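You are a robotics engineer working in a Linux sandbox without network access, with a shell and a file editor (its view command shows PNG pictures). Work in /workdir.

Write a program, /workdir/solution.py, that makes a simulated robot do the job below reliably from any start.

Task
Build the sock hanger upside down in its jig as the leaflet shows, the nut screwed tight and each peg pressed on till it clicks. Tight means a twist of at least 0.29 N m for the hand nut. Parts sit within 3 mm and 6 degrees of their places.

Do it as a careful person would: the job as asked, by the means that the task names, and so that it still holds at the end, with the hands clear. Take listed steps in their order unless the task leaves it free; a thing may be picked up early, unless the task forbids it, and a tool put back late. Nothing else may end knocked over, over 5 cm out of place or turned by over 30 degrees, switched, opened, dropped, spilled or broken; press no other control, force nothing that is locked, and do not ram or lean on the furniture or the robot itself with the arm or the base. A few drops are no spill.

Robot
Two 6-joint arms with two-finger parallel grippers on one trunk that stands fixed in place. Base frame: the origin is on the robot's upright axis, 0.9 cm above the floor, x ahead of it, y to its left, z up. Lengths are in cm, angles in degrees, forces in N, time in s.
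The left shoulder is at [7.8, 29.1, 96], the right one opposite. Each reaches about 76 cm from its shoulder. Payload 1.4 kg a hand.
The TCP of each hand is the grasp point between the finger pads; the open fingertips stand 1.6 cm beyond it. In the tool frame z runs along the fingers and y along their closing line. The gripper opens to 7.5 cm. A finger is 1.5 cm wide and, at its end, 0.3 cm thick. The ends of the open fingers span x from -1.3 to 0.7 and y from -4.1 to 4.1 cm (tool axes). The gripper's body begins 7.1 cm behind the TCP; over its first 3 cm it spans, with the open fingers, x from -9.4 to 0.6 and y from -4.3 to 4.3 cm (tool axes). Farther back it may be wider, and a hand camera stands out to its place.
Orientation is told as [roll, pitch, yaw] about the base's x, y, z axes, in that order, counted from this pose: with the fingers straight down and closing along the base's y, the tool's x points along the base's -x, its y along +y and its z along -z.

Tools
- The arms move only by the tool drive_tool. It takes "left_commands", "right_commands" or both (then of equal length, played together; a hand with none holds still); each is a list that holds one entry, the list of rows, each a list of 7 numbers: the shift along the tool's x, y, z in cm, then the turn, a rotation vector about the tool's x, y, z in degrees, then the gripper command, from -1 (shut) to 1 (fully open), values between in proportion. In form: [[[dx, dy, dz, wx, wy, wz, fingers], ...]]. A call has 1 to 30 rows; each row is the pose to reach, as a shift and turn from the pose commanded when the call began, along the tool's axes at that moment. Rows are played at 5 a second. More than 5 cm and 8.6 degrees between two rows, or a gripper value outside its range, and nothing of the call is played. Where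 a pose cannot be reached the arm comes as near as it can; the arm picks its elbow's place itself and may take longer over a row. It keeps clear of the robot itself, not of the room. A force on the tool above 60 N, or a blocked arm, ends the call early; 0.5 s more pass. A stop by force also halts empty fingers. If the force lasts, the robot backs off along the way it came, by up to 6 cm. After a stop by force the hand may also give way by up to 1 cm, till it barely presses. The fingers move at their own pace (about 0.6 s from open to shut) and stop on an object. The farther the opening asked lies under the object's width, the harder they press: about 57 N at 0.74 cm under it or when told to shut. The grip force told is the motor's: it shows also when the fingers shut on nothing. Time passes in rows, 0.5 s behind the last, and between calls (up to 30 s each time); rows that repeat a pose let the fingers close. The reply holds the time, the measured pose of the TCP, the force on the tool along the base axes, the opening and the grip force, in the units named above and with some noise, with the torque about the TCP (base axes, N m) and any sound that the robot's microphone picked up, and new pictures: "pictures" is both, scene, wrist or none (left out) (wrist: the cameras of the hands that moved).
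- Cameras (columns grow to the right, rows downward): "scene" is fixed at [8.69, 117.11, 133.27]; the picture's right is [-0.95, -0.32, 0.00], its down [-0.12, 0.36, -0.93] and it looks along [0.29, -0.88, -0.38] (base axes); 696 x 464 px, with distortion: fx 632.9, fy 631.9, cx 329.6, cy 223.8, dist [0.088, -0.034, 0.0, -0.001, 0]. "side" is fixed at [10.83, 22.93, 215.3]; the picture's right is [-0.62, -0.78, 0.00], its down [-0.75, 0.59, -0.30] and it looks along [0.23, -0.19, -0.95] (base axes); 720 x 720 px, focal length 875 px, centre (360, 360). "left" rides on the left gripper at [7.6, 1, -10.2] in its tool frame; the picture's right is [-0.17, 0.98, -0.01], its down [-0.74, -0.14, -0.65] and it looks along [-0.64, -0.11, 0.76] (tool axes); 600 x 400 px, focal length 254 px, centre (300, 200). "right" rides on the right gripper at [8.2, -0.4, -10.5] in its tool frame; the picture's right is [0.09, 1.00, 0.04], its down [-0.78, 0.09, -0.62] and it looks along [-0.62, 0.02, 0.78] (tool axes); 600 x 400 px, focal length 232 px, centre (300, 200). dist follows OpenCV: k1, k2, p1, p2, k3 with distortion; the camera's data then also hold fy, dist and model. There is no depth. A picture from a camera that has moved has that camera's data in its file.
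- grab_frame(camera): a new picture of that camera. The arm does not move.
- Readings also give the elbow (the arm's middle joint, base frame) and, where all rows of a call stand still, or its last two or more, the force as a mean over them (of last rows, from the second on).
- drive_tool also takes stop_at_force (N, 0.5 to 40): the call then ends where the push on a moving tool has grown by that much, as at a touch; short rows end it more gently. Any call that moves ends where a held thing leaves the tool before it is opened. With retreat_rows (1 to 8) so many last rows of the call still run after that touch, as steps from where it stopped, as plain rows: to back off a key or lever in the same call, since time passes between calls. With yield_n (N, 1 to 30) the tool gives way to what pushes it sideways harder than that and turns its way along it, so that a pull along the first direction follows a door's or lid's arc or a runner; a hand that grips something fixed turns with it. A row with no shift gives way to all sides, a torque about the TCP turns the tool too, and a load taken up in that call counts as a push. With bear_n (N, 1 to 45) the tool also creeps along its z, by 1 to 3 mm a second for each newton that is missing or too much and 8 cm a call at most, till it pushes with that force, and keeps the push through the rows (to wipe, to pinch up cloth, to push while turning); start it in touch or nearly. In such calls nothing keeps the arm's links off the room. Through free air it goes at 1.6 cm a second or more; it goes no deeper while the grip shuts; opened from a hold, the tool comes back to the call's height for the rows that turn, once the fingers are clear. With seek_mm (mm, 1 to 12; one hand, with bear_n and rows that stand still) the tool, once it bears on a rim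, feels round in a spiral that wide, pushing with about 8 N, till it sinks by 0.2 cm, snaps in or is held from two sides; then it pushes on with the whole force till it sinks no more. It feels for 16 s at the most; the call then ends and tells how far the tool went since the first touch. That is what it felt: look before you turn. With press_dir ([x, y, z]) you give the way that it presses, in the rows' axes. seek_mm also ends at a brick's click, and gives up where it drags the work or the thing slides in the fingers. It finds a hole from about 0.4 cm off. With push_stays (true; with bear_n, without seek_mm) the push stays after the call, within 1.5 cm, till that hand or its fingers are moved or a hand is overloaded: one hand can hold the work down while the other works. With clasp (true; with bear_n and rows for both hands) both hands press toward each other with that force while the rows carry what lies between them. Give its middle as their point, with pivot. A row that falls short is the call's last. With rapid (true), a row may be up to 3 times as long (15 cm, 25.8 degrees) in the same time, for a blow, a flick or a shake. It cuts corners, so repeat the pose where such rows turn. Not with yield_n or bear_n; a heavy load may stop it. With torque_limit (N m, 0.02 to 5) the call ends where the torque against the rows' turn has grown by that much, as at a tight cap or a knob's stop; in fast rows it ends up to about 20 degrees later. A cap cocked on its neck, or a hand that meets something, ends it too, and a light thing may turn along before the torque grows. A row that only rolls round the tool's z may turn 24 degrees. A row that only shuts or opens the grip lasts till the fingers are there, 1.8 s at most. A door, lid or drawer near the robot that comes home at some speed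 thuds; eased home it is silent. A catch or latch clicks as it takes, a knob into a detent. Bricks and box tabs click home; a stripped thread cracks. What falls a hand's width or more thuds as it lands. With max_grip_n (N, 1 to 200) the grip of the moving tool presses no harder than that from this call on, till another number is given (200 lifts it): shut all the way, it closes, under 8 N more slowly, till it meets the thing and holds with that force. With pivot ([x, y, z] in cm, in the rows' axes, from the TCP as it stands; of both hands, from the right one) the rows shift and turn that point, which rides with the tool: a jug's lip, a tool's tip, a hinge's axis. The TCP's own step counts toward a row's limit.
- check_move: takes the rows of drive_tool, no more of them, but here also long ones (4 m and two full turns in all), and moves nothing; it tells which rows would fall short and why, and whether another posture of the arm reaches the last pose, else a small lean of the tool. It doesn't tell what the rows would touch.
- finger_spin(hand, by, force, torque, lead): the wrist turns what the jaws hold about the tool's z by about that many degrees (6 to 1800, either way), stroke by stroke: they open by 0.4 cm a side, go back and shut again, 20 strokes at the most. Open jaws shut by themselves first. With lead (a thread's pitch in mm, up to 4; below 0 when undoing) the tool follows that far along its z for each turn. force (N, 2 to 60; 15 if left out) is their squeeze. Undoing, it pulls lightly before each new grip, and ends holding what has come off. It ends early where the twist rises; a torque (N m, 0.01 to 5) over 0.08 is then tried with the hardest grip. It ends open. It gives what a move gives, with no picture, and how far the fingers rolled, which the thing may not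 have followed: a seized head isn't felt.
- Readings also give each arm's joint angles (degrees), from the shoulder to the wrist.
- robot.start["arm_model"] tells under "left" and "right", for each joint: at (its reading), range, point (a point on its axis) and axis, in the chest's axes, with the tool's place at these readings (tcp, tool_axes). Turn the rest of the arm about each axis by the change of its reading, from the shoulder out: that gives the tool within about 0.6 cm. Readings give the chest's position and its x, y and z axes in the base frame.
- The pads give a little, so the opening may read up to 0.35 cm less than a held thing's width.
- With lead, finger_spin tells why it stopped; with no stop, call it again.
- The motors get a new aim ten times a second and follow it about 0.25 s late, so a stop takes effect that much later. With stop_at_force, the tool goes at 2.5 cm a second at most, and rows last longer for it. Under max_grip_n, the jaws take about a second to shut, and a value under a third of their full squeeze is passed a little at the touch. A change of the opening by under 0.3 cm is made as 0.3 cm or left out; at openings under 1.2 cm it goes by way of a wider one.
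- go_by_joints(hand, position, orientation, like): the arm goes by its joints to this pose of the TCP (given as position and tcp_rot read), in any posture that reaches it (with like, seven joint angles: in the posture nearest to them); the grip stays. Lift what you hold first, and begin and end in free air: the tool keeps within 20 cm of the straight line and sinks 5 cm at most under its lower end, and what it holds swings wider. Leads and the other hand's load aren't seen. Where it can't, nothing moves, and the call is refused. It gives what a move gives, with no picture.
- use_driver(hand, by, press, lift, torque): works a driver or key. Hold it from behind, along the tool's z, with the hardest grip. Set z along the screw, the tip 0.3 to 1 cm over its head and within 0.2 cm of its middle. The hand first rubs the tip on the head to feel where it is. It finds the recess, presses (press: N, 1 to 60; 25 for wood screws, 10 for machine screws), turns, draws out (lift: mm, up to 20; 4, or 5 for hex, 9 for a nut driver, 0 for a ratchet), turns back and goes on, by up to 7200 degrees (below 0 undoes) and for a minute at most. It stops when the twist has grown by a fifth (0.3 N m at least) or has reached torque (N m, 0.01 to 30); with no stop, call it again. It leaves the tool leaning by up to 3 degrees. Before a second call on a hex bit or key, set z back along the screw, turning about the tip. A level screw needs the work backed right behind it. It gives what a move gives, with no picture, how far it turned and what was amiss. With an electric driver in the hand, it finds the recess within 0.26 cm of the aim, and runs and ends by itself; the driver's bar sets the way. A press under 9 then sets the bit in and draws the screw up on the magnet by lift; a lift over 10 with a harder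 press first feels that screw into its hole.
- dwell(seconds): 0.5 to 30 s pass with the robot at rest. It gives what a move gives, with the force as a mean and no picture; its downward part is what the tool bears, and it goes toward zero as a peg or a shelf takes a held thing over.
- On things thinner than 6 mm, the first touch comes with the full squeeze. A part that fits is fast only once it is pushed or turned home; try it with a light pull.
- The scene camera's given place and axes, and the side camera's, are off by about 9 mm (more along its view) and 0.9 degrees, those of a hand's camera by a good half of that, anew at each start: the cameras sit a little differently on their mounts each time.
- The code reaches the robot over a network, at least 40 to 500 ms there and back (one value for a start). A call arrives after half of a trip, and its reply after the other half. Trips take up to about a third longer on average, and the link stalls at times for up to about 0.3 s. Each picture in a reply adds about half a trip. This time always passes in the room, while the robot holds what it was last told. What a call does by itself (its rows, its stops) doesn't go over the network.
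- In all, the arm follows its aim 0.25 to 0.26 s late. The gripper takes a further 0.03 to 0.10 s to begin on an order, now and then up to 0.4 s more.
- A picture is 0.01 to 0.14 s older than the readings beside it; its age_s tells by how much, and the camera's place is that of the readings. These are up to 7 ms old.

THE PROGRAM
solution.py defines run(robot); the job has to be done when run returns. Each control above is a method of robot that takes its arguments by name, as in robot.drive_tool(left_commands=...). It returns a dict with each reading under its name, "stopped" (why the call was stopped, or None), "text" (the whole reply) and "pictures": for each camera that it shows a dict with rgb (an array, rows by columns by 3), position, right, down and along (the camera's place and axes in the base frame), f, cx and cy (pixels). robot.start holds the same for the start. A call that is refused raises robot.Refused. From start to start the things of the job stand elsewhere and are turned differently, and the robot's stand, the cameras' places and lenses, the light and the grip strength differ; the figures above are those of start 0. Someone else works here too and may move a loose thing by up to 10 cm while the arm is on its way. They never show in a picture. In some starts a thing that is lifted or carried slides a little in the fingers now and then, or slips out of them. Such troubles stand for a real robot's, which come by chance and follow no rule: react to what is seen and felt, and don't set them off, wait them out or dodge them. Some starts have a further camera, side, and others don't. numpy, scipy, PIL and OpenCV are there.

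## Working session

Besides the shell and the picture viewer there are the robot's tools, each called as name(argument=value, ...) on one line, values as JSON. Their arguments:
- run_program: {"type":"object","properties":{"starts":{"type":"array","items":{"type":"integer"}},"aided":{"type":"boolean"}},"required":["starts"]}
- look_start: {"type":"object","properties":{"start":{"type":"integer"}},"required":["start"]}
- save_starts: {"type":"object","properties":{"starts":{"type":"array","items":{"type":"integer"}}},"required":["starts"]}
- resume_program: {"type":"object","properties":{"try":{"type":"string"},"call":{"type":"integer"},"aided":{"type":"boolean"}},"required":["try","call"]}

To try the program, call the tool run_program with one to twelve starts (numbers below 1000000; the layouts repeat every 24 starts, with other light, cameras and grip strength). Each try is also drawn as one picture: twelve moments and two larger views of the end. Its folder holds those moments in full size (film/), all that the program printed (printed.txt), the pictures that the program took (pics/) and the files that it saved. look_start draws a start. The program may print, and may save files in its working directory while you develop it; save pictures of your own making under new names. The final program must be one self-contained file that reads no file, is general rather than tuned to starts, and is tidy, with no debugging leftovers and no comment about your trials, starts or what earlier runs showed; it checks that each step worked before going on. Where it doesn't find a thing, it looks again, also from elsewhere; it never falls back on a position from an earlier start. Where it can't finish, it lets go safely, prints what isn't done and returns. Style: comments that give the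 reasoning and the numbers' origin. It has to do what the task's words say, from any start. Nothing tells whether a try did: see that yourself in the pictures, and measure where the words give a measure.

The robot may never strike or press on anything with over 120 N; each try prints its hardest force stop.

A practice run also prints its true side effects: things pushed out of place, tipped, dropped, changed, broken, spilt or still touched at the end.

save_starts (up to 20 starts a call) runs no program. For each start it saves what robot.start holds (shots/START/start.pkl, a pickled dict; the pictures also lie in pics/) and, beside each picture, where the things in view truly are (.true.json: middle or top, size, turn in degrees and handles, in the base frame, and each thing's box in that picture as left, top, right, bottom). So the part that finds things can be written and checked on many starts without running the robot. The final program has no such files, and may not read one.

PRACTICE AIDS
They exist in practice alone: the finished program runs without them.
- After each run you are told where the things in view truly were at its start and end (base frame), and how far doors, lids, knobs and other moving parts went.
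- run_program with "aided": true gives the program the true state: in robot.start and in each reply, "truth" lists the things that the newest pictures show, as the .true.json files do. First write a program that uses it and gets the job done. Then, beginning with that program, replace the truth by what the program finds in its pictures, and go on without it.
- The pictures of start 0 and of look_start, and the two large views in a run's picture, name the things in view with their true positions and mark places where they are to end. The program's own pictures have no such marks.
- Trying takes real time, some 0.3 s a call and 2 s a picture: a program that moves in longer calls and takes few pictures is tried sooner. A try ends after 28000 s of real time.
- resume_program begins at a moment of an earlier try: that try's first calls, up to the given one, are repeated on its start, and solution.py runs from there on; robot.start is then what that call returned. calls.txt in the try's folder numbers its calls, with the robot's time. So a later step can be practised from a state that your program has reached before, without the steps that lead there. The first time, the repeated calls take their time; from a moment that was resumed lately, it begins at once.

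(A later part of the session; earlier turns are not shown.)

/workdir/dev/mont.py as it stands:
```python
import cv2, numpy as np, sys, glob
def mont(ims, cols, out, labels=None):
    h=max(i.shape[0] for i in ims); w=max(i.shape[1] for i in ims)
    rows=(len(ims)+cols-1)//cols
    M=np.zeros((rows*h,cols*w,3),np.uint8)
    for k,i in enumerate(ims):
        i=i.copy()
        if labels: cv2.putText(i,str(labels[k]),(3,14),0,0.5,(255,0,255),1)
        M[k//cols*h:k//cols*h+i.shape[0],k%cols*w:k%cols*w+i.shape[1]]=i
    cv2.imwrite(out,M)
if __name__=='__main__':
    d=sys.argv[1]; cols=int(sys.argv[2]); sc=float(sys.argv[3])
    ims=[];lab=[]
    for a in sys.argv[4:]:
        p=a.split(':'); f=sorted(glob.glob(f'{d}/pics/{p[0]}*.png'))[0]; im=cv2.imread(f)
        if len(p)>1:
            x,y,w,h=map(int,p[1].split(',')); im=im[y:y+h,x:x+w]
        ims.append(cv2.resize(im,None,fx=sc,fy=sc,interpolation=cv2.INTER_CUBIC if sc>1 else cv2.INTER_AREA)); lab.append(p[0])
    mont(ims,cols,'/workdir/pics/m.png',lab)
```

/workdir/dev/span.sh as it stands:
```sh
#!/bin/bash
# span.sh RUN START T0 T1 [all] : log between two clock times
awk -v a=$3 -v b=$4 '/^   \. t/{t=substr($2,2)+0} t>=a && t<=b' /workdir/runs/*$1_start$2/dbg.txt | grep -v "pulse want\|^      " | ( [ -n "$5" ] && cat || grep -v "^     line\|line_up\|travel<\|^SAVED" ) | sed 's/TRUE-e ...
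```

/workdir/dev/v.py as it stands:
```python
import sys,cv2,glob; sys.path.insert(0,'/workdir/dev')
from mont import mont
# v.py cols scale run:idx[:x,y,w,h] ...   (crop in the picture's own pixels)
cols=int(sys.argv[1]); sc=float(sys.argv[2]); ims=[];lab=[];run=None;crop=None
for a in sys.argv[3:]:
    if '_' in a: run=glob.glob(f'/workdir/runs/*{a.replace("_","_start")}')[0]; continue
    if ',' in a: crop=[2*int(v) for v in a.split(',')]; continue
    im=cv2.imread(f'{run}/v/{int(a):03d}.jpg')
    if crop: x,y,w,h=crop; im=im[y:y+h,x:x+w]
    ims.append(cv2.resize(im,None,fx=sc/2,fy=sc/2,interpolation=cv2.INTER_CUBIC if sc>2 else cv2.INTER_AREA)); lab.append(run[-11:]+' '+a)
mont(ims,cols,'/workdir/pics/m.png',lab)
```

```bash
cd /workdir && cat dev/pegs.py dev/build.py dev/ck.py dev/ready.py dev/resume.py; ls dev
```

```text
def run(robot):
    job = Job(robot)
    try:
        job.persist(job.survey); job.persist(job.take_stock)
        seats = sorted(job.seats_for('teal', {}), key=lambda s: -min(norm(apply(s.pose(job.scale), X * 6) - m) for m in MOUNT.values()))
        job.seats['teal'] = seats[:2]
        job.persist(job.fill, 'teal')
        job.persist(job.fill, 'yellow')
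        job.persist(job.fill, 'blue')
    finally:
        flush_pic()
import glob,sys,re
final='final' in sys.argv
extra=[a for a in sys.argv[1:] if a.endswith('.py')]
out=[]
for f in sorted(glob.glob('/workdir/src/*.py'))+extra:
    if final and '_dbg' in f: continue
    for l in open(f):
        if final and l.rstrip().endswith('#DBG'): continue
        out.append(l)
s=''.join(out).rstrip()+'\n'
compile(s,'solution.py','exec')
open('/workdir/solution.py','w').write(s); print(s.count('\n'),'lines')
import sys,glob; sys.path.insert(0,'/workdir/dev')
G={'__name__':'<run_path>'}; exec(compile(''.join(open(f).read() for f in sorted(glob.glob('/workdir/src/*.py'))),'solution.py','exec'),G); globals().update({k:v for k,v in G.items() if k!='__name__'})
DBG['on']=False


def run(robot):
    job = Job(robot)
    try:
        job.persist(job.survey); job.persist(job.take_stock)
        for k in range(7):
            try:
                if job.make_ready(): break
            except job.troubles as e:
                dbg('SETBACK', e); job.recover()
            checkpoint(job, 'ready%d' % k)
    finally:
        flush_pic()


def run(robot):
    import glob, re
    for f in sorted(glob.glob('/workdir/runs/*/dbg.txt'))[::-1]:
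        names = [m.group(1) for m in re.finditer(r'SAVED (\S+) clock (\S+)', open(f).read()) if abs(float(m.group(2)) - robot.start['clock']) < 0.051]
        if names:
            job, *_ = restore(robot, f.replace('dbg.txt', names[-1] + '.pkl'))
            if norm(np.subtract(job.hands[0].reply['left_position'], robot.start['left_position'])) < 1.5 and norm(np.subtract(job.hands[1].reply['right_position'], robot.start['right_position'])) < 1.5: break
    else:
        raise SystemExit('no checkpoint')
    dbg('RESUME', f, names)
    try:
        if not job.seats: job.persist(job.make_ready)
        for m in KIT:
            job.persist(job.fill, m)
            if m == globals().get('UNTIL'): return
        job.persist(job.withdraw)
    finally:
        flush_pic()
alltruth.pkl
base0.py
base1.py
blk.py
brief.py
build.py
callof.sh
ck.py
dims.json
dims.py
dims_it.py
exp1.py
exp1_run.py
exp2.py
exp3.py
exp4.py
exp5.py
exp6.py
exp_truth.py
explore1.py
finger_ba.py
fitcal.py
leads.py
lib.py
mont.py
offline.py
ortho.py
pegs.py
plans.sh
plot.py
ready.py
resume.py
run1.py
showlog.py
span.sh
story.sh
sub.py
t_brute.py
t_find.py
t_fingers.py
t_plan.py
t_stick.py
t_touch.py
unpick.py
v.py
```

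```bash
cd /workdir && dev/span.sh 027 1 330 352 | cut -c1-200; python dev/v.py 2 1.0 027_1 257 258 259 260; grep -n "v260\|v259" runs/027_start1/dbg.txt | cut -c1-200
```

```text
 . t331.8 r move<thread [54.54 -3.24 87.53] lag [-0.5 1.4 0.9 -2.3 -0.9 -1. ] F [0.8, 0.6, 4.2] gap 1.6 
 hover [-0.25 0.04 1.3 ] T [0.48 -0.04 -0.02] tilt 1/1 foot [85.0, 90.7]
 . t338.9 r land [54.66 -3.23 87.06] lag [-0. 1.8 -0.2 0.7 0.3 -0. ] F [-4.8, -2.7, 3.1] gap 1.6 
 . t340.9 r sink [54.7 -3.14 86.92] lag [-0.1 2.5 1.4 1.5 0.3 -0. ] F [0.4, -0.5, 6.4] gap 1.6 
 land [0.07 -0.07 0.89] want [0. 0. 0.96] T [0.49 -0.04 0.01] tilt 1/1 foot [84.5, 90.2]
 . t343.4 r sink [54.67 -3.2 86.53] lag [-0.1 3.8 2.6 5.1 0.8 0.3] F [-1.2, -0.7, 10.7] gap 1.6 
 sink [-0.01 -0.02 0.56] T [0.54 -0.09 -0.05] tilt 1/1 foot [84.2, 89.9]
 . t344.2 r click<mount<carry [54.66 -3.16 86.63] lag [-0. 3.5 2.5 9. 1. 0.1] F [-1.1, -1.0, 8.5] gap 1.6 
 press 9 [-1.1, -1.0, 8.5] [-0.05 0.04 -0.03] False
 . t345.0 r click<mount<carry [54.61 -3.2 86.56] lag [-0. 4. 2.8 10. 1.2 0.1] F [-1.5, -0.2, 9.5] gap 1.6 
 press 10 [-1.5, -0.2, 9.5] [-0.1 -0.01 -0.1 ] False
 . t345.8 r click<mount<carry [54.56 -3.22 86.47] lag [-0. 4.4 3.1 11.1 1.2 0.2] F [-0.7, -0.6, 10.0] gap 1.6 
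 press 11 [-0.7, -0.6, 10.0] [-0.15 -0.02 -0.19] False
 . t346.6 r click<mount<carry [54.52 -3.2 86.39] lag [-0. 4.9 3.4 12.5 1.4 0.3] F [-0.1, -1.2, 11.0] gap 1.6 
 press 13 [-0.1, -1.2, 11.0] [-0.2 -0.01 -0.26] False
 . t347.3 r click<mount<carry [54.49 -3.23 86.35] lag [-0. 5.5 3.9 14. 1.6 0.2] F [2.9, 2.1, 12.5] gap 1.6 
 press 14 [2.9, 2.1, 12.5] [-0.22 -0.03 -0.3 ] False
 . t348.1 r click<mount<carry [54.45 -3.26 86.25] lag [-0. 6.1 4.4 15.6 1.8 0.3] F [0.1, 0.9, 14.1] gap 1.6 
 press 16 [0.1, 0.9, 14.1] [-0.26 -0.07 -0.4 ] False
 . t348.9 r click<mount<carry [54.4 -3.31 86.07] lag [0. 6.7 4.8 17.7 2.1 0.3] F [-0.9, -0.4, 16.6] gap 1.6 
 press 18 [-0.9, -0.4, 16.6] [-0.32 -0.12 -0.58] False
 . t349.6 r click<mount<carry [54.21 -3.38 85.8 ] lag [-0.1 7.5 5.1 19.7 2.3 0.3] F [-0.2, -1.0, 17.3] gap 1.6 
 press 20 [-0.2, -1.0, 17.3] [-0.5 -0.19 -0.86] False
 . t350.4 r click<mount<carry [54.15 -3.43 85.67] lag [-0.1 8.4 5.7 22.2 2.7 0.4] F [0.1, -0.7, 19.7] gap 1.6 
 press 22 [0.1, -0.7, 19.7] [-0.56 -0.23 -0.99] False
 . t351.9 r relax<mount<carry [54.68 -3.19 86.48] lag [0.1 0.1 0.5 0.9 0.3 -0.3] F [4.9, 2.8, 1.3] gap 1.6 
1129:      v259 jig wood sup 0.96 out 134 shown 0.06 sur 1.3 [ 0.07  0.05  0.06  0.13 -0.08  0.16  0.  ]
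1130:      v259 arm teal sup 0.97 out 247 shown 0.73 sur 2.0 [ 0.14  0.03  0.16 -0.05 -0.28 -0.12 -0.  ]
1131:      v259 peg yellow sup 0.89 out 318 shown 1.00 sur 3.6 [ 0.07  0.   -0.09 -1.74 -0.54  0.53 -0.  ]
1132:      v259 peg yellow sup 0.92 out 315 shown 1.00 sur 1.2 [ 0.05 -0.03 -0.1  -3.14  2.13  0.74 -0.  ]
1134:      v259 peg yellow sup 0.89 out 318 shown 1.00 sur 3.6 [ 0.07  0.   -0.09 -1.74 -0.54  0.53 -0.  ]
1138:      v260 jig wood sup 0.96 out 220 shown 0.11 sur 1.2 [ 0.1   0.1   0.04  0.19 -0.13 -0.1   0.  ]
1139:      v260 hub white sup 0.66 out 30 shown 0.02 sur 2.0 [ 0.13 -0.06  0.03  0.03 -0.08 -0.37  0.  ]
1140:      v260 arm teal sup 0.94 out 195 shown 0.60 sur 1.9 [ 0.13 -0.09  0.08  0.09 -0.06 -0.22  0.  ]
1141:      v260 peg yellow sup 0.91 out 232 shown 1.00 sur 1.8 [-0.06  0.02  0.12 -0.34  0.39  0.07  0.  ]
```

View /workdir/pics/m.png

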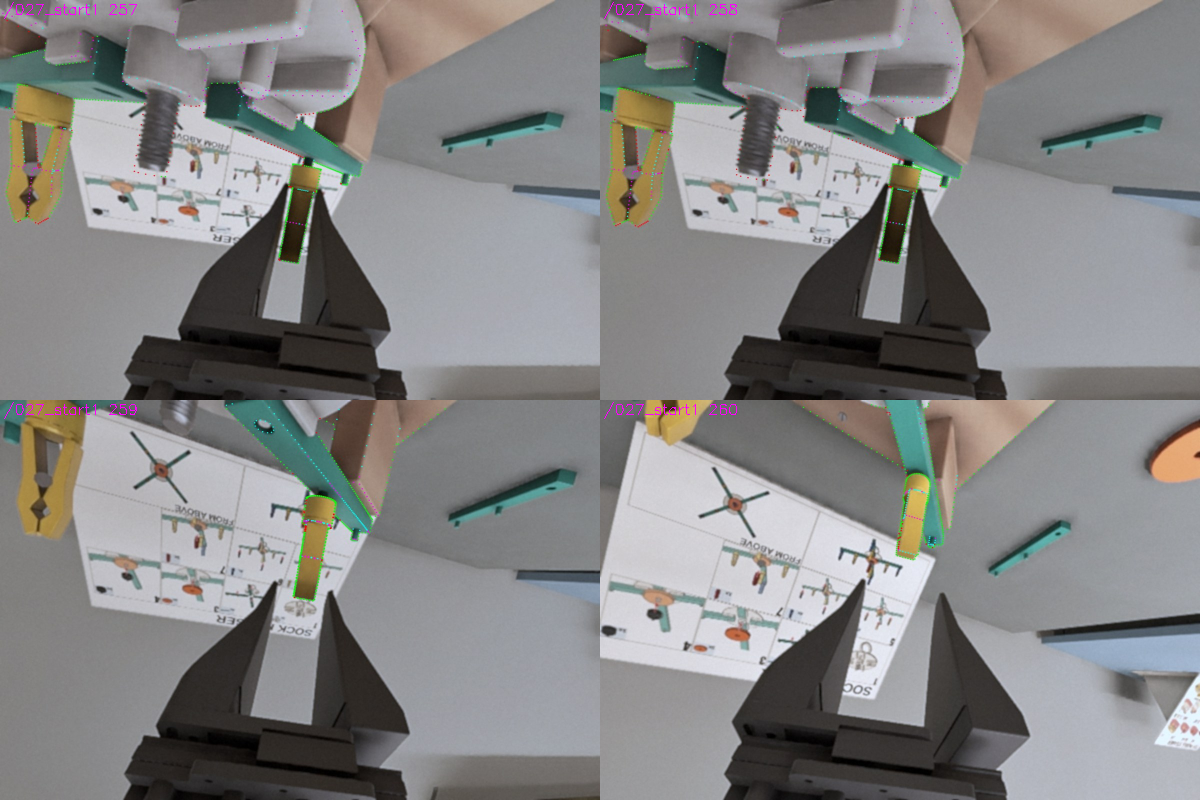

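```bash
cd /workdir && grep -n "t372.6\|t373.4" runs/027_start1/dbg.txt | cut -c1-600; grep -n "v261" runs/027_start1/dbg.txt | cut -c1-200; echo; dev/span.sh 027 12 104 140 all | grep -v "pulse\|line " | cut -c1-200
```

```text
1168:   . t372.6 r click<press_home<fill [55.07 -3.21 87.03] lag [-0.1  9.3  6.2 14.2  1.2  0.3] F [1.9, 0.9, 2.7] gap 1.13 stopped in row 1 (right hand): the force on the tool passed its limit at 60 N (the readings are from after the stop); the commanded pose is now the measured one ['heard: snap', 'stops so far: 1, the hardest at 60 N', 'stopped in row 1 (right hand): the force on the tool passed its limit at 60 N (the readings are from after the stop); the commanded pose is now the measured one']
1169:   . t373.4 r resync<relax<press_home<fill [55.12 -3.22 87.08] lag [ 0.   0.2 -0.2  0.2  0.  -0. ] F [0.5, 0.4, 1.5] gap 1.13  ['stops so far: 1, the hardest at 60 N']
1173:      v261 jig wood sup 0.98 out 254 shown 0.12 sur 1.5 [-0.12 -0.14 -0.09 -0.14  0.24 -0.07 -0.  ]
1174:      v261 hub white sup 0.92 out 85 shown 0.06 sur 1.0 [-0.   -0.09  0.   -0.01 -0.03  0.1  -0.  ]
1175:      v261 arm teal sup 0.97 out 208 shown 0.61 sur 1.2 [-0.06 -0.07 -0.01  0.01  0.14  0.21  0.  ]
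1176:      v261 peg yellow sup 0.41 out 268 shown 1.00 sur 3.3 [ 0.02  0.   -0.27 -0.04  0.14  3.23 -0.  ]

 . t105.1 l travel<pick [51.79 35.62 78.91] lag [0.2 1.5 0.6 -1.1 -0.6 0.6] F [-2.3, -2.6, 3.1] gap 2.82 
 . t107.0 l move<pick [51.89 35.74 77.1 ] lag [0.2 1.5 0.8 -1.2 1. 1. ] F [0.9, 0.2, 3.4] gap 2.82 
 . t108.3 l move<pick [51.69 35.66 75.71] lag [0.4 1.7 0.7 -1.7 -1. 0.6] F [0.8, 0.2, 3.6] gap 2.82 
 at grasp err [-0.09 -0.06 0.02] T [0.51 -0.93 -0.01] tilt 0/0 foot [73.9, 76.1]
 . t113.9 l grip<shut<pick [51.78 35.69 75.68] lag [0.1 -0.3 0. -0.2 0. -0.2] F [1.6, 1.3, 0.3] gap 1.51 
 . t115.2 l move<pick [51.96 35.72 79.17] lag [0.1 -1.8 -1.3 2. -0.1 -0. ] F [0.5, -0.3, -3.1] gap 1.51 
 lifted gap 1.51 T [0.48 -0.97 -0.17] tilt 1/0 foot [77.3, 79.5]
 . t121.4 l travel<thread [57.14 14.05 91.84] lag [-0. 1.3 -0.3 -0.7 1.4 -1.8] F [-12.2, 6.2, -2.2] gap 1.51 
 . t123.7 l travel<thread [57.46 6.95 86.4 ] lag [0.1 -3. 1.8 -2.8 0.7 -0.6] F [13.0, -10.7, 0.3] gap 1.51 
 . t125.2 l move<thread [57.44 7.05 84.87] lag [0.5 -2.4 0.6 -1.6 1. -1.1] F [13.5, -11.2, -0.4] gap 1.51 
 hover [-0.24 0.11 1.34] T [0.15 -0.87 -0.05] tilt 2/1 foot [83.0, 85.4]
 . t127.2 l lift<line_up<thread [57.67 6.83 84.87] lag [0.1 -2.4 0.3 -0.4 -0. 0. ] F [9.5, -7.2, -1.9] gap 1.51 
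 . t129.8 l land [57.54 7.07 84.08] lag [0. 1.5 -0.3 0.6 -0.5 -0. ] F [-8.4, 5.3, 0.2] gap 1.51 
 . t132.4 l sink [57.54 7.01 83.53] lag [0.1 1.8 1.4 -0.1 -0.5 0. ] F [-3.2, 3.1, 5.2] gap 1.51 
SETBACK the arm sits oddly in the fingers
 . t133.5 l relax<recover<persist [57.59 7.02 83.68] lag [0. -0.1 -0.1 -0.1 -0.1 -0.2] F [-0.6, 0.5, 1.3] gap 1.51 
 . t134.9 l move<recover [57.55 6.95 87.45] lag [0.2 -2.1 -1.1 1.3 -0.1 0. ] F [-1.0, 1.6, -4.7] gap 1.51 
 . t138.8 l travel<lay_down [52.84 30.44 78.86] lag [-0. 1.2 0.7 -1.8 -0.6 0.6] F [0.8, -0.7, 3.6] gap 1.51 
SETBACK something lies on the spot
 . t140.0 l relax<recover<persist [52.81 30.67 78.97] lag [-0. -0.1 -0.2 0.4 -0. -0. ] F [1.4, 0.6, 0.5] gap 1.51 
```

```bash
cd /workdir && for f in runs/*/dbg.txt; do echo $f $(grep -o "the hardest at [0-9]* N" $f | tail -1); done | grep hardest; cat dev/span.sh; awk '/t115.2/,/t140.0/' runs/027_start12/dbg.txt | grep "^      v\|review\|prove" | cut -c1-170
```

```text
runs/016_start5/dbg.txt the hardest at 67 N
runs/027_start1/dbg.txt the hardest at 60 N
#!/bin/bash
# span.sh RUN START T0 T1 [all] : log between two clock times
awk -v a=$3 -v b=$4 '/^   \. t/{t=substr($2,2)+0} t>=a && t<=b' /workdir/runs/*$1_start$2/dbg.txt | grep -v "pulse want\|^      " | ( [ -n "$5" ] && cat || grep -v "^     line\|line_up\|travel<\|^SAVED" ) | sed 's/TRUE-est/T/; s/  */ /g; s/\[ /[/g; s/ yaw [-0-9.\/]*//; s/<thread<mount//' | cut -c1-190
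      v205 arm teal sup 0.70 out 167 shown 0.65 sur 0.7 [-0.01  0.    0.09  0.06  0.89 -0.1   0.  ]
      v206 arm teal sup 0.74 out 148 shown 0.63 sur 1.3 [ 0.11  0.07  0.03 -0.06 -0.62 -0.12 -0.  ]
      v207 jig wood sup 0.78 out 278 shown 0.11 sur 2.7 [ 0.23  0.08  0.21  0.03 -0.6   0.35  0.  ]
      v208 arm teal sup 0.81 out 139 shown 0.61 sur 0.6 [ 0.06  0.03 -0.01 -0.12 -0.17  0.02 -0.  ]
      v208 hub white sup 0.55 out 526 shown 0.64 sur 1.9 [ 0.02  0.03  0.09 -0.08  0.06 -0.02 -0.  ]
      v209 arm teal sup 0.84 out 99 shown 0.47 sur 0.5 [-0.01  0.01 -0.    0.16  0.2  -0.    0.  ]
      v209 hub white sup 0.55 out 622 shown 0.78 sur 1.9 [ 0.1   0.13  0.11 -0.11 -0.05  0.25 -0.  ]
      v210 arm teal sup 0.84 out 47 shown 0.19 sur 0.2 [ 0.    0.    0.01  0.08 -0.01  0.01  0.  ]
      v211 arm teal sup 0.84 out 47 shown 0.19 sur 0.3 [ 0.    0.    0.01  0.1   0.03  0.04 -0.  ]
      v211 arm teal sup 0.87 out 45 shown 0.18 sur 0.3 [ 0.04  0.02  0.02  0.13  0.1   0.07 -0.  ]
      v211 arm teal sup 0.93 out 42 shown 0.17 sur 0.5 [ 0.17  0.1   0.01  0.26  0.18  0.11 -0.  ]
      v212 jig wood sup 0.74 out 38 shown 0.04 sur 0.4 [ 0.01 -0.02  0.03 -0.02 -0.07 -0.06  0.  ]
      review orange [66.89 26.64 74.2 ] w 0.90 [(1.0, 0.95)] trust 2.0 bias 0.00
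      v212 disc orange sup 1.00 out 133 shown 1.00 sur 1.3 [ 0.11 -0.01  0.11  0.34 -0.79  0.62 -0.  ]
      review teal [43.09 37.19 74.98] w 0.86 [(0.98, 0.86), (0.84, 0.63)] trust 2.0 bias 0.30
      v212 arm teal sup 0.99 out 158 shown 0.63 sur 1.9 [ 0.19 -0.08 -0.06 -0.53  0.19 -0.15 -0.  ]
      review teal [58.75 20.07 74.96] w 1.37 [(0.89, 0.73), (0.31, 0.24)] trust 1.9 bias 0.07
      v212 arm teal sup 0.89 out 185 shown 0.90 sur 5.9 [-0.01 -1.08 -0.14  0.24 -1.16  3.75  0.  ]
      prove teal [48.74 31.38 74.82] sup 0.96 shown 1.00 out 631 sur 1.9
      review teal [48.71 31.38 74.86] w 2.25 [(0.96, 0.9), (0.86, 0.78)] trust 2.0 bias 0.00
      v212 arm teal sup 0.95 out 631 shown 1.00 sur 0.9 [ 0.02  0.   -0.01  0.01 -0.38  0.08 -0.  ]
```

```bash
cd /workdir && python dev/v.py 2 1.0 027_12 208 209 210 211
```

```text
(no output)
```

View /workdir/pics/m.png

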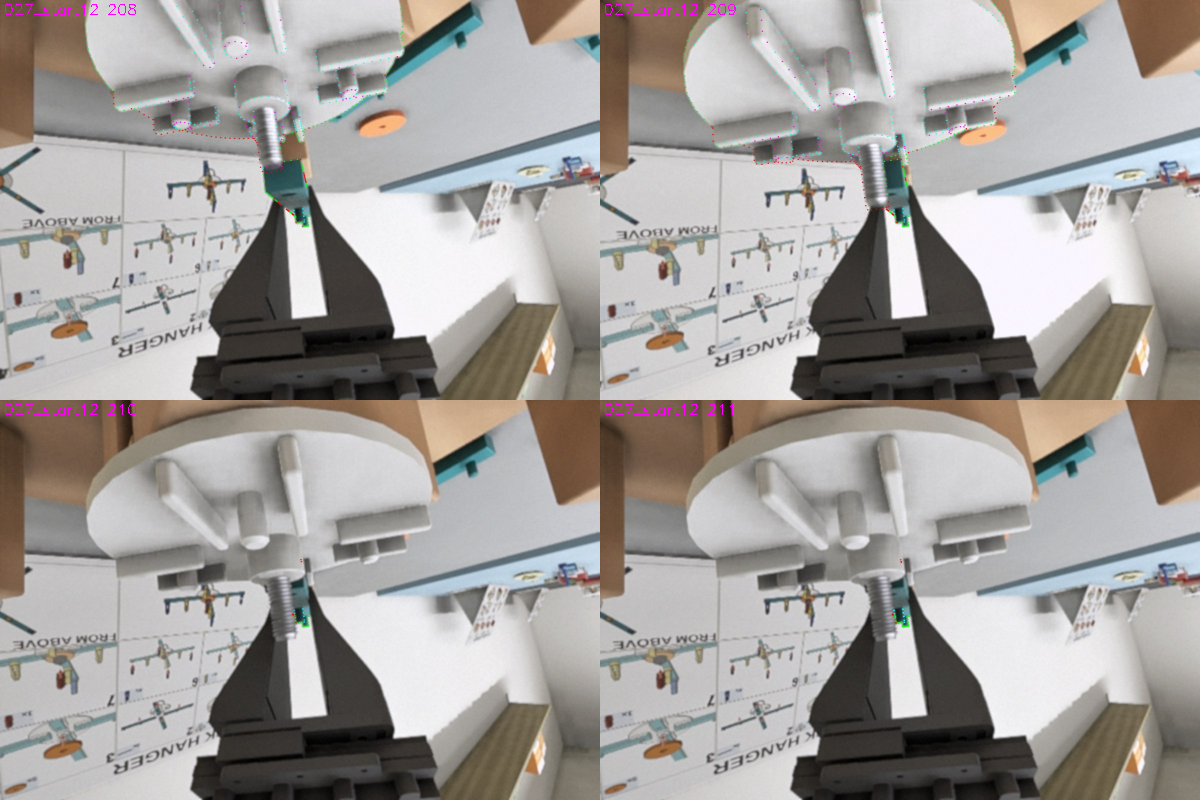

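```bash
cd /workdir && awk '/^   \. t/{t=substr($2,2)+0} t>=196 && t<=216' runs/027_start12/dbg.txt | grep -v "pulse\|review" | cut -c1-170 | tail -22; echo; awk '/^   \. t/{t=substr($2,2)+0} t>=430 && t<=452' runs/027_start12/dbg.txt | grep -v "pulse\|review\|line " | cut -c1-170 | tail -32
```

```text
      prove teal [52.59 16.08 75.64] sup 0.32 shown 1.00 out 79 sur 0.6
   . t203.8 l move<pick [54.2  38.83 76.72] lag [-0.4  1.4  0.3 -1.7 -0.8  0.8] F [-4.7, -1.0, 2.1] gap 2.82  
      v225 arm teal sup 0.91 out 224 shown 1.00 sur 1.3 [-0.08 -0.03 -0.09 -0.21  0.44 -0.13  0.  ]
   . t205.0 l move<pick [54.49 38.85 75.5 ] lag [-0.3  1.6 -1.6 -1.3 -0.4  0.8] F [-10.4, -5.0, 2.9] gap 2.82  
    at grasp err [-0.09 -0.01 -0.07] TRUE-est [ 0.64 -0.97  0.09] tilt 0/0 yaw -60.0/-60 foot [73.9, 76.1]
   . t206.3 l grip<shut<pick [54.65 38.89 75.55] lag [-0.3  1.5 -1.3 -1.3 -0.3  0.5] F [-10.7, -4.9, 3.0] gap 1.51  
   . t207.6 l move<pick [54.86 38.97 79.24] lag [-0.1 -1.8 -1.1  2.  -0.1  0.2] F [1.2, 0.2, -3.7] gap 1.51  
      v226 arm teal sup 0.80 out 163 shown 0.66 sur 0.7 [-0.01 -0.    0.09 -0.73  0.69 -0.24  0.  ]
  lifted gap 1.51 TRUE-est [ 0.55 -1.    0.01] tilt 1/0 yaw -61.0/-60 foot [77.5, 79.8]
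   . t212.6 l travel<thread [55.67 -1.78 86.84] lag [ 0.3  2.   0.2 -1.6  0.6 -0.8] F [0.0, -0.4, 4.1] gap 1.51  
      v227 arm teal sup 0.81 out 164 shown 0.64 sur 0.5 [ 0.02 -0.02  0.01 -0.09 -0.15  0.14 -0.  ]
      v228 jig wood sup 0.77 out 180 shown 0.09 sur 2.5 [ 0.01  0.11 -0.11 -0.03  0.22  0.34 -0.  ]
      v229 arm teal sup 0.81 out 164 shown 0.64 sur 0.2 [ 0.01 -0.02  0.   -0.03 -0.09  0.03 -0.  ]
      v229 hub white sup 0.84 out 377 shown 0.38 sur 1.6 [ 0.03 -0.04 -0.06 -0.06  0.1  -0.64 -0.  ]
      v229 arm teal sup 0.81 out 252 shown 0.32 sur 2.6 [-0.05  0.03 -0.06 -0.77 -0.3   0.31  0.  ]
   . t213.9 l move<thread [55.95 -1.22 84.89] lag [ 0.2  1.5  0.8 -2.3 -0.9 -0.9] F [1.7, -1.6, 4.0] gap 1.51  
      v230 arm teal sup 0.51 out 118 shown 0.50 sur 0.6 [-0.   -0.   -0.    0.02  0.09  0.18 -0.  ]
      v231 arm teal sup 0.51 out 118 shown 0.50 sur 0.4 [-0.01  0.   -0.    0.03  0.1   0.21  0.  ]
      v231 arm teal sup 0.50 out 120 shown 0.51 sur 0.4 [-0.04  0.06  0.01  0.06  0.16  0.22  0.  ]
      v231 arm teal sup 0.50 out 121 shown 0.51 sur 0.3 [-0.09  0.13  0.02  0.1   0.26  0.22  0.  ]
SETBACK the arm sits oddly in the fingers
   . t214.9 l relax<recover<persist [55.94 -1.25 84.84] lag [ 0.  -0.1 -0.5  0.5  0.2 -0.2] F [1.2, -1.8, -0.8] gap 1.51  

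   . t435.1 l travel<thread [66.21 19.44 89.72] lag [-0.3 -2.4  1.  -3.  -1.1  1.6] F [14.6, -0.1, -2.0] gap 1.1  
   . t437.8 l travel<thread [64.71 13.34 89.18] lag [-0.1  1.6  1.  -2.6 -0.6  0.5] F [1.2, -0.7, 4.5] gap 1.1  
      v278 peg blue sup 0.71 out 149 shown 0.49 sur 1.7 [ 0.09 -0.1   0.03 -0.92 -0.56 -1.21 -0.  ]
      v278 peg blue sup 0.40 out 217 shown 0.69 sur 1.3 [ 0.06 -0.07  0.02 -0.83 -0.39  0.42 -0.  ]
      v278 peg blue sup 0.68 out 151 shown 0.49 sur 1.6 [ 0.06 -0.07  0.01 -1.93 -1.76 -1.55 -0.  ]
      v279 jig wood sup 0.98 out 279 shown 0.07 sur 1.5 [-0.07 -0.14  0.09 -0.07 -0.01 -0.15 -0.  ]
      v280 peg blue sup 0.71 out 150 shown 0.49 sur 0.9 [ 0.04 -0.05  0.03 -0.4  -0.4  -0.97 -0.  ]
      v280 peg yellow sup 1.00 out 107 shown 0.70 sur 1.6 [ 0.03 -0.03 -0.03  0.04  0.3  -1.38  0.  ]
      v280 peg yellow sup 0.88 out 261 shown 0.85 sur 2.1 [ 0.02  0.01  0.   -0.35  0.35  2.95 -0.  ]
      v280 arm teal sup 0.90 out 368 shown 0.54 sur 1.4 [-0.   -0.06 -0.03 -0.11 -0.01 -0.02  0.  ]
   . t439.1 l move<thread [64.54 13.44 87.25] lag [-0.5  1.5 -1.5  1.7  0.8  0.9] F [-9.7, 1.9, 4.5] gap 1.1  
      v281 peg blue sup 0.67 out 142 shown 0.47 sur 0.5 [ 0.03 -0.03  0.01 -0.07 -0.06 -0.31 -0.  ]
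      v281 hub white sup 0.65 out 21 shown 0.02 sur 2.5 [-0.15 -0.04  0.1  -0.1   0.09 -0.23 -0.  ]
      v281 arm teal sup 0.98 out 35 shown 0.18 sur 0.7 [-0.08 -0.03 -0.02 -0.    0.09 -0.25 -0.  ]
      v281 peg yellow sup 0.94 out 86 shown 0.58 sur 1.2 [-0.07 -0.04  0.04 -0.04  0.08 -1.09 -0.  ]
      v281 peg yellow sup 0.86 out 241 shown 0.85 sur 1.8 [-0.05  0.01  0.03 -0.16  0.02  1.61 -0.  ]
      v281 arm teal sup 0.73 out 363 shown 0.58 sur 2.0 [ 0.04 -0.07  0.08 -0.16 -0.16 -0.15 -0.  ]
  hover [-0.04  0.34  1.12] TRUE-est [ 0.12 -1.06 -0.03] tilt 1/1 yaw 140.0/-41 foot [84.1, 89.8]
   . t443.9 l land<thread<mount [64.57 13.24 86.86] lag [ 0.   2.1 -0.5  1.   0.1 -0.2] F [-4.0, 0.1, 5.1] gap 1.1  
   . t445.9 l sink<thread<mount [64.66 13.22 86.71] lag [-0.1  2.5  0.6  2.1  0.3  0.2] F [-3.3, -0.6, 6.7] gap 1.1  
      v282 peg blue sup 0.52 out 138 shown 0.46 sur 0.3 [ 0.01 -0.01 -0.    0.11  0.08 -0.1  -0.  ]
      v283 peg blue sup 0.51 out 140 shown 0.46 sur 0.4 [ 0.   -0.01 -0.01  0.11 -0.01 -0.22 -0.  ]
      v283 peg blue sup 0.28 out 216 shown 0.68 sur 0.3 [ 0.01 -0.01  0.    0.18  0.13  0.06 -0.  ]
      v283 peg blue sup 0.51 out 142 shown 0.47 sur 1.1 [ 0.02 -0.03  0.    1.84  1.91 -0.29 -0.  ]
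      v283 peg blue sup 0.52 out 197 shown 0.62 sur 0.8 [-0.01 -0.   -0.03  0.95  1.74 -0.43 -0.  ]
      v283 peg blue sup 0.51 out 207 shown 0.64 sur 1.9 [-0.04  0.04  0.03 -6.85 -5.96 -1.19 -0.  ]
SETBACK the peg sits oddly in the fingers
   . t446.9 l relax<recover<persist [64.71 13.21 86.88] lag [ 0.   0.2 -0.2 -0.3 -0.  -0.1] F [1.0, 0.2, -0.3] gap 1.1  
   . t448.2 l move<recover [64.43 13.14 89.74] lag [ 0.1 -2.1 -1.5  1.1  0.2  0. ] F [-1.9, 0.0, -5.1] gap 1.1  
```

```bash
cd /workdir && cat dev/v.py; python dev/v.py 3 2.0 027_12 200,100,200,200 227 229 230 280 281 282
```

```text
import sys,cv2,glob; sys.path.insert(0,'/workdir/dev')
from mont import mont
# v.py cols scale run:idx[:x,y,w,h] ...   (crop in the picture's own pixels)
cols=int(sys.argv[1]); sc=float(sys.argv[2]); ims=[];lab=[];run=None;crop=None
for a in sys.argv[3:]:
    if '_' in a: run=glob.glob(f'/workdir/runs/*{a.replace("_","_start")}')[0]; continue
    if ',' in a: crop=[2*int(v) for v in a.split(',')]; continue
    im=cv2.imread(f'{run}/v/{int(a):03d}.jpg')
    if crop: x,y,w,h=crop; im=im[y:y+h,x:x+w]
    ims.append(cv2.resize(im,None,fx=sc/2,fy=sc/2,interpolation=cv2.INTER_CUBIC if sc>2 else cv2.INTER_AREA)); lab.append(run[-11:]+' '+a)
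mont(ims,cols,'/workdir/pics/m.png',lab)
```

View /workdir/pics/m.png

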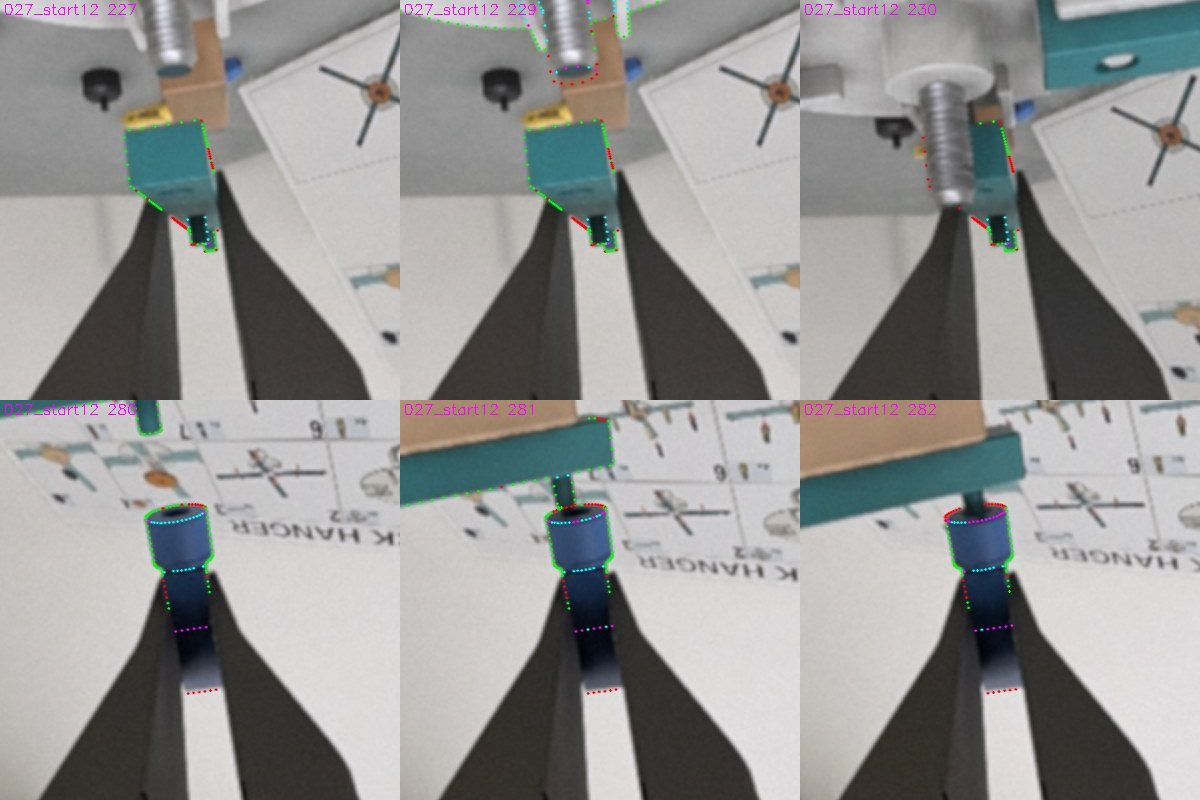

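```bash
cd /workdir && grep -n "STOCK" runs/027_start12/dbg.txt | cut -c1-400; awk '/^   \. t/{t=substr($2,2)+0} t>=72 && t<=108' runs/027_start12/dbg.txt | grep "review teal\|prove teal\|PICK\|laid" | cut -c1-170; echo; awk '/^   \. t/{t=substr($2,2)+0} t>=372 && t<=397' runs/027_start12/dbg.txt | grep -v "pulse\|line \|^      v" | cut -c1-170 | head -50
```

```text
495:STOCK 1.051 [('teal', 1.4, 0.09), ('teal', 1.4, 0.09), ('blue', 1.5, 0.26), ('red', 1.7, 0.3), ('teal', 2.0, 0.14), ('teal', 1.6, 0.12), ('orange', 1.4, 0.0), ('yellow', 1.6, 0.2), ('yellow', 2, 0.3), ('blue', 1.1, 0.19), ('blue', 1.8, 0.3), ('dark', 2, 0.0), ('yellow', 2.0, 0.3), ('yellow', 2, 0.3), ('blue', 1.7, 0.3)]
PICK arm teal left (-2.4, 0.22, 180, 24) (0, 0) [57.03 37.23 73.81] cost 11.5 relay
      review teal [57.02 37.23 74.85] w 1.68 [(1.0, 0.87), (0.96, 0.77)] trust 2.0 bias 0.14
      prove teal [43.21 36.81 75.16] sup 0.74 shown 1.00 out 396 sur 1.5
      review teal [43.15 36.88 74.93] w 1.69 [(0.96, 0.87), (0.86, 0.75)] trust 1.7 bias 0.00
      review teal [51.92 32.37 74.91] w 1.60 [(0.94, 0.72), (0.87, 0.67)] trust 2.0 bias 0.30
      review teal [43.12 36.97 74.92] w 1.64 [(0.97, 0.86), (0.87, 0.76)] trust 2.0 bias 0.20
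  laid True TRUE-est [ 0.52 -0.81  0.06] tilt 0/0 yaw -90.0/-90 foot [73.9, 76.1]
PICK arm teal left (-2.4, 0.22, 0, 44) (0, 0) [51.88 32.5  73.87] cost 2.8 seat
      review teal [51.92 32.51 74.98] w 2.05 [(0.85, 0.74), (0.86, 0.59)] trust 2.0 bias 0.30
      review teal [43.11 37.03 75.01] w 1.88 [(0.97, 0.83), (0.79, 0.45)] trust 2.0 bias 0.30
      prove teal [48.86 31.47 75.01] sup 0.63 shown 0.97 out 236 sur 2.3
      prove teal [48.58 32.85 74.59] sup 0.26 shown 1.00 out 265 sur 2.3
      prove teal [58.86 19.74 74.99] sup 0.76 shown 0.88 out 265 sur 4.4
      review teal [58.77 20.32 75.02] w 0.54 [(0.95, 0.86), (0.63, 0.72)] trust 0.5 bias 0.00

   . t372.8 l move<pick [36.34 12.82 77.52] lag [ 0.4  1.5  0.5 -1.9  0.9 -0.9] F [-0.6, -0.9, 4.9] gap 3.01  
   . t374.2 l move<pick [36.41 12.84 75.99] lag [ 0.2  1.6  0.3 -1.4  0.5  0.8] F [0.3, -0.9, 4.3] gap 3.01  
    at grasp err [-0.01  0.02  0.1 ] TRUE-est [ 0.16 -0.47 -0.09] tilt 93/93 yaw 20.0/-117 foot [73.6, 75.6]
   . t375.5 l grip<shut<pick [36.52 12.8  76.01] lag [ 0.1  1.6  0.3 -1.1  0.6  0.4] F [-0.8, -1.1, 4.6] gap 1.12  
   . t377.0 l move<pick [36.33 12.94 79.4 ] lag [ 0.3 -1.5 -1.3  1.5  0.1  0.1] F [-1.3, -0.5, -5.0] gap 1.12  
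  lifted gap 1.12 TRUE-est [ 0.07 -0.58 -0.08] tilt 93/93 yaw 17.0/-155 foot [77.0, 79.0]
   . t381.8 l travel<lay_down [46.75 31.19 87.41] lag [ 0.1  1.5 -1.4  1.7 -1.6  2.7] F [-10.0, -0.7, -2.1] gap 1.1  
   . t383.7 l travel<lay_down [48.   32.19 79.46] lag [-0.1  1.5  0.8 -1.7 -0.6  0.4] F [1.4, 0.8, 3.5] gap 1.1  
      review red [ 35.4  -34.77  74.63] w 0.00 [(0.0, 0.0), (0.0, 0.0)] trust 1.7 bias 0.30
      review orange [66.75 26.76 74.3 ] w 0.88 [(0.98, 0.9)] trust 2.0 bias 0.00
      review blue [ 40.8  -11.33  74.72] w 0.00 [(0.0, 0.0), (0.0, 0.0)] trust 2.0 bias 0.30
      review dark [ 62.17 -22.86  75.15] w 0.00 [(0.0, 0.0)] trust 2.0 bias 0.00
      review teal [48.48 31.08 74.98] w 0.95 [(0.99, 0.9), (0.99, 0.8)] trust 1.5 bias 0.05
      prove teal [58.89 19.01 74.97] sup 0.96 shown 1.00 out 292 sur 2.6
      review teal [58.88 19.08 74.98] w 0.78 [(0.96, 0.9), (0.85, 0.8)] trust 0.8 bias 0.00
SETBACK something lies on the spot
   . t384.9 l relax<recover<persist [48.11 32.24 79.53] lag [ 0.  -0.1 -0.1  0.  -0.1  0. ] F [-1.4, -1.4, -0.6] gap 1.1  
   . t386.5 l move<recover [47.73 32.21 82.94] lag [-0.  -1.7 -1.5  1.2 -0.  -0. ] F [-0.7, -1.1, -4.2] gap 1.1  
   . t391.3 l travel<lay_down [56.35 28.1  79.61] lag [-0.4  1.5  1.2 -1.9  0.7 -0.7] F [0.6, 1.0, 3.9] gap 1.1  
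      review orange [66.78 26.76 74.3 ] w 0.29 [(0.88, 0.78)] trust 2.0 bias 0.00
      review teal [58.89 19.05 74.98] w 1.46 [(0.96, 0.85), (0.85, 0.74)] trust 2.0 bias 0.08
   . t392.7 l move<lay_down [56.14 28.17 76.08] lag [-0.5  1.5  1.  -2.3  0.9 -1. ] F [1.5, 0.2, 2.7] gap 1.1  
   . t394.7 l relax<let_go<lay_down [56.47 27.98 76.21] lag [-0.1 -0.3 -0.1 -0.3 -0.  -0.1] F [-0.4, 1.2, -0.6] gap 1.1  
   . t395.9 l grip<let_go<lay_down [56.47 27.98 76.21] lag [-0.1 -0.3 -0.1 -0.3 -0.  -0.1] F [-1.0, 0.2, -0.9] gap 2.41  
```

```bash
cd /workdir && python dev/brief.py 024 2 | head -12; grep -n "not in the fingers" runs/*/dbg.txt | head; grep -ho "heard: [a-z ,]*" runs/*/dbg.txt | sort | uniq -c; grep -l "thud\|left the tool\|leaves the tool\|slipped" runs/*/dbg.txt; for f in runs/*/dbg.txt; do echo -n "$(basename $(dirname $f)):$(grep -c '^  lifted' $f) "; done
```

```text
  77 STOCK 0.962 
  77 CLEAR? yellow [44.63 -5.59 75.96] 8.2 13.9
  77 CLEAR? blue [ 53.47 -12.7 75.09] 12.0 11.0
  77 v199  blue r x2.9 y0 t24 s0/0 (53,-13) c11.0 relay |T
 106 CLEAR? yellow [44.65 -5.63 75.86] 15.0 14.1
 106 v204  teal l x0.6 y0 t24 s0/0 (24,19) c3.1 seat |hllwCC !the arm did not stay on its seat
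 169 v216  teal l x-2.4 y0 t24 s0/0 (47,-2) c10.6 seat |hllwCC !the arm did not stay on its seat
 227 v228  teal l x-2.4 y0 t34 s0/0 (47,-3) c10.6 seat | LEFT !the left arm stopped: stopped in row 4 (left hand): the held t
 290 v235  teal l x-2.4 y0 t44 s0/0 (56,8) c2.7 seat |hllwC
 401 v254  teal l x-2.4 y180 t0 s0/0 (43,25) c1.2 seat |hlwC
 447 v264  teal l x-2.4 y180 t12 s0/0 (37,19) c1.6 seat |hlwC
 485 v274  teal r x3.6 y180 t24 s0/0 (44,-8) c22.0 relay | !the arm sits oddly in the fingers
     25 heard: snap
      3 heard: thud
      1 heard: thud, thud
runs/016_start5/dbg.txt
runs/017_start3/dbg.txt
runs/024_start2/dbg.txt
runs/025_start1/dbg.txt
004_start0:0 005_start0:0 007_start3:0 007_start5:0 009_start1:0 010_start3:4 010_start5:6 011_start3:3 011_start5:2 014_start3:7 014_start5:2 015_start1:0 015_start10:0 015_start15:0 015_start17:0 015_start24:0 015_start26:0 015_start29:0 015_start31:0 015_start37:0 015_start4:0 015_start6:0 015_start9:0 016_start3:4 016_start5:4 017_start3:10 017_start5:11 018_start5:0 019_start5:0 021_start3:12 022_start31:0 022_start37:1 023_start10:2 023_start24:2 023_start31:0 023_start37:1 024_start1:9 024_start2:7 025_start1:22 025_start3:19 026_start1:0 027_start1:8 027_start12:13 
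```

```bash
cd /workdir && grep -n "thud\|held thing" runs/*/dbg.txt | cut -c1-330; dev/span.sh 024 2 236 262 all | cut -c1-220
```

```text
runs/016_start5/dbg.txt:1766:   . t468.8 r travel<inspect [26.31 18.42 82.26] lag [ 0.1 -2.6  2.1 -2.2 -1.4  0.9] F [5.3, 10.7, -1.0] gap 7.5  ['heard: thud', 'stops so far: 1, the hardest at 67 N']
runs/017_start3/dbg.txt:2840:   . t1177.5 r travel<lay_down [43.76  8.55 96.03] lag [ 0.2  2.  -2.5  3.  -1.9 -1.8] F [-9.0, -12.0, -5.2] gap 1.28  ['heard: thud, thud', 'stops so far: 1']
runs/024_start2/dbg.txt:827:   . t253.5 l move<pick [45.21 -1.09 87.25] lag [-0.1 -2.2 -0.9  1.   0.3 -0.3] F [0.1, -1.0, -0.2] gap 0.0 stopped in row 4 (left hand): the held thing left the tool; the commanded pose is now the measured one ['stopped in row 4 (left hand): the held thing left the tool; the commanded pose is now the
runs/024_start2/dbg.txt:828:SETBACK the left arm stopped: stopped in row 4 (left hand): the held thing left the tool; the commanded pose is now the measured one
runs/024_start2/dbg.txt:1409:   . t511.9 r travel<lay_down [ 52.4  -13.67  79.72] lag [-0.2  1.3  1.2 -2.1 -0.7  0.1] F [0.5, -0.1, 3.6] gap 1.02  ['heard: thud']
runs/025_start1/dbg.txt:3319:   . t1601.8 r move<thread [59.81  1.51 87.87] lag [ 0.4  1.8  0.5  1.7 -0.8 -0.5] F [1.6, -0.6, 3.9] gap 1.13  ['heard: thud', 'stops so far: 2']
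 . t240.5 l travel<pick [44.63 -1.09 90.4 ] lag [-0.1 1.2 -1.1 -1.7 1.5 0.9] F [-8.3, 7.3, -1.9] gap 2.67 
 . t241.8 l travel<pick [44.85 -1.11 87.21] lag [0.2 1. 0.9 -1.5 0.3 0.5] F [0.5, -1.4, 3.0] gap 2.67 
 . t243.9 l move<pick [45.02 -0.81 85.22] lag [0.2 -2.3 1.4 -2.4 -1. 0.7] F [7.8, -8.7, -1.6] gap 2.67 
 . t245.2 l move<pick [45.12 -1.1 85.15] lag [0.4 -2.2 0.9 -1.4 -1.3 -0.9] F [8.7, -8.6, 0.1] gap 2.67 
 . t246.6 l move<pick [45.34 -1.06 83.76] lag [0.1 1.1 1.3 -1.8 -1. -1.1] F [0.4, -0.6, 3.4] gap 2.67 
 . t247.8 l move<settle [45.44 -1.31 83.95] lag [-0.3 -1.9 1.1 -1. 1.1 -0.9] F [8.7, -5.4, -0.5] gap 2.67 
 . t248.9 l move<settle [45.34 -1.27 83.87] lag [-0.2 -1. 1.2 1.1 1.1 -0.9] F [4.9, -3.6, -0.6] gap 2.67 
 . t250.0 l move<settle [45.2 -1.09 83.78] lag [-0.2 -2. 1.1 0.6 1.1 -0.9] F [5.5, -3.0, -2.7] gap 2.67 
 at grasp err [0.02 0.04 0.07] T [-0.28 0.76 0.33] tilt 15/3 foot [81.8, 84.5]
 . t251.3 l grip<shut<pick [45.2 -1.1 83.79] lag [-0.2 -2. 1.1 0.6 1.1 -0.9] F [5.9, -5.2, -0.2] gap 1.52 
 . t253.5 l move<pick [45.21 -1.09 87.25] lag [-0.1 -2.2 -0.9 1. 0.3 -0.3] F [0.1, -1.0, -0.2] gap 0.0 stopped in row 4 (left hand): the held thing left the tool; the commanded pose is now t
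SETBACK the left arm stopped: stopped in row 4 (left hand): the held thing left the tool; the commanded pose is now the measured one
 . t254.5 l resync<relax<recover<persist [45.22 -1.08 87.25] lag [-0. -0. 0. 0. -0. 0.1] F [1.5, -1.8, 0.9] gap 0.0 
 . t255.4 l relax<recover<persist [45.22 -1.08 87.26] lag [0. -0.4 0. -0.2 -0. 0. ] F [1.6, -1.4, 0.8] gap 0.0 
 . t257.0 l move<recover [45.3 -1.15 90.98] lag [-0. -1.8 -1.1 1.4 0.1 -0. ] F [-0.1, -0.1, -4.9] gap 0.0 
 . t259.2 l travel<inspect [39.04 -5.6 88.13] lag [-0.4 1.5 -1.2 1. 1.5 -1.7] F [-6.9, 10.8, -1.2] gap 7.5 
```

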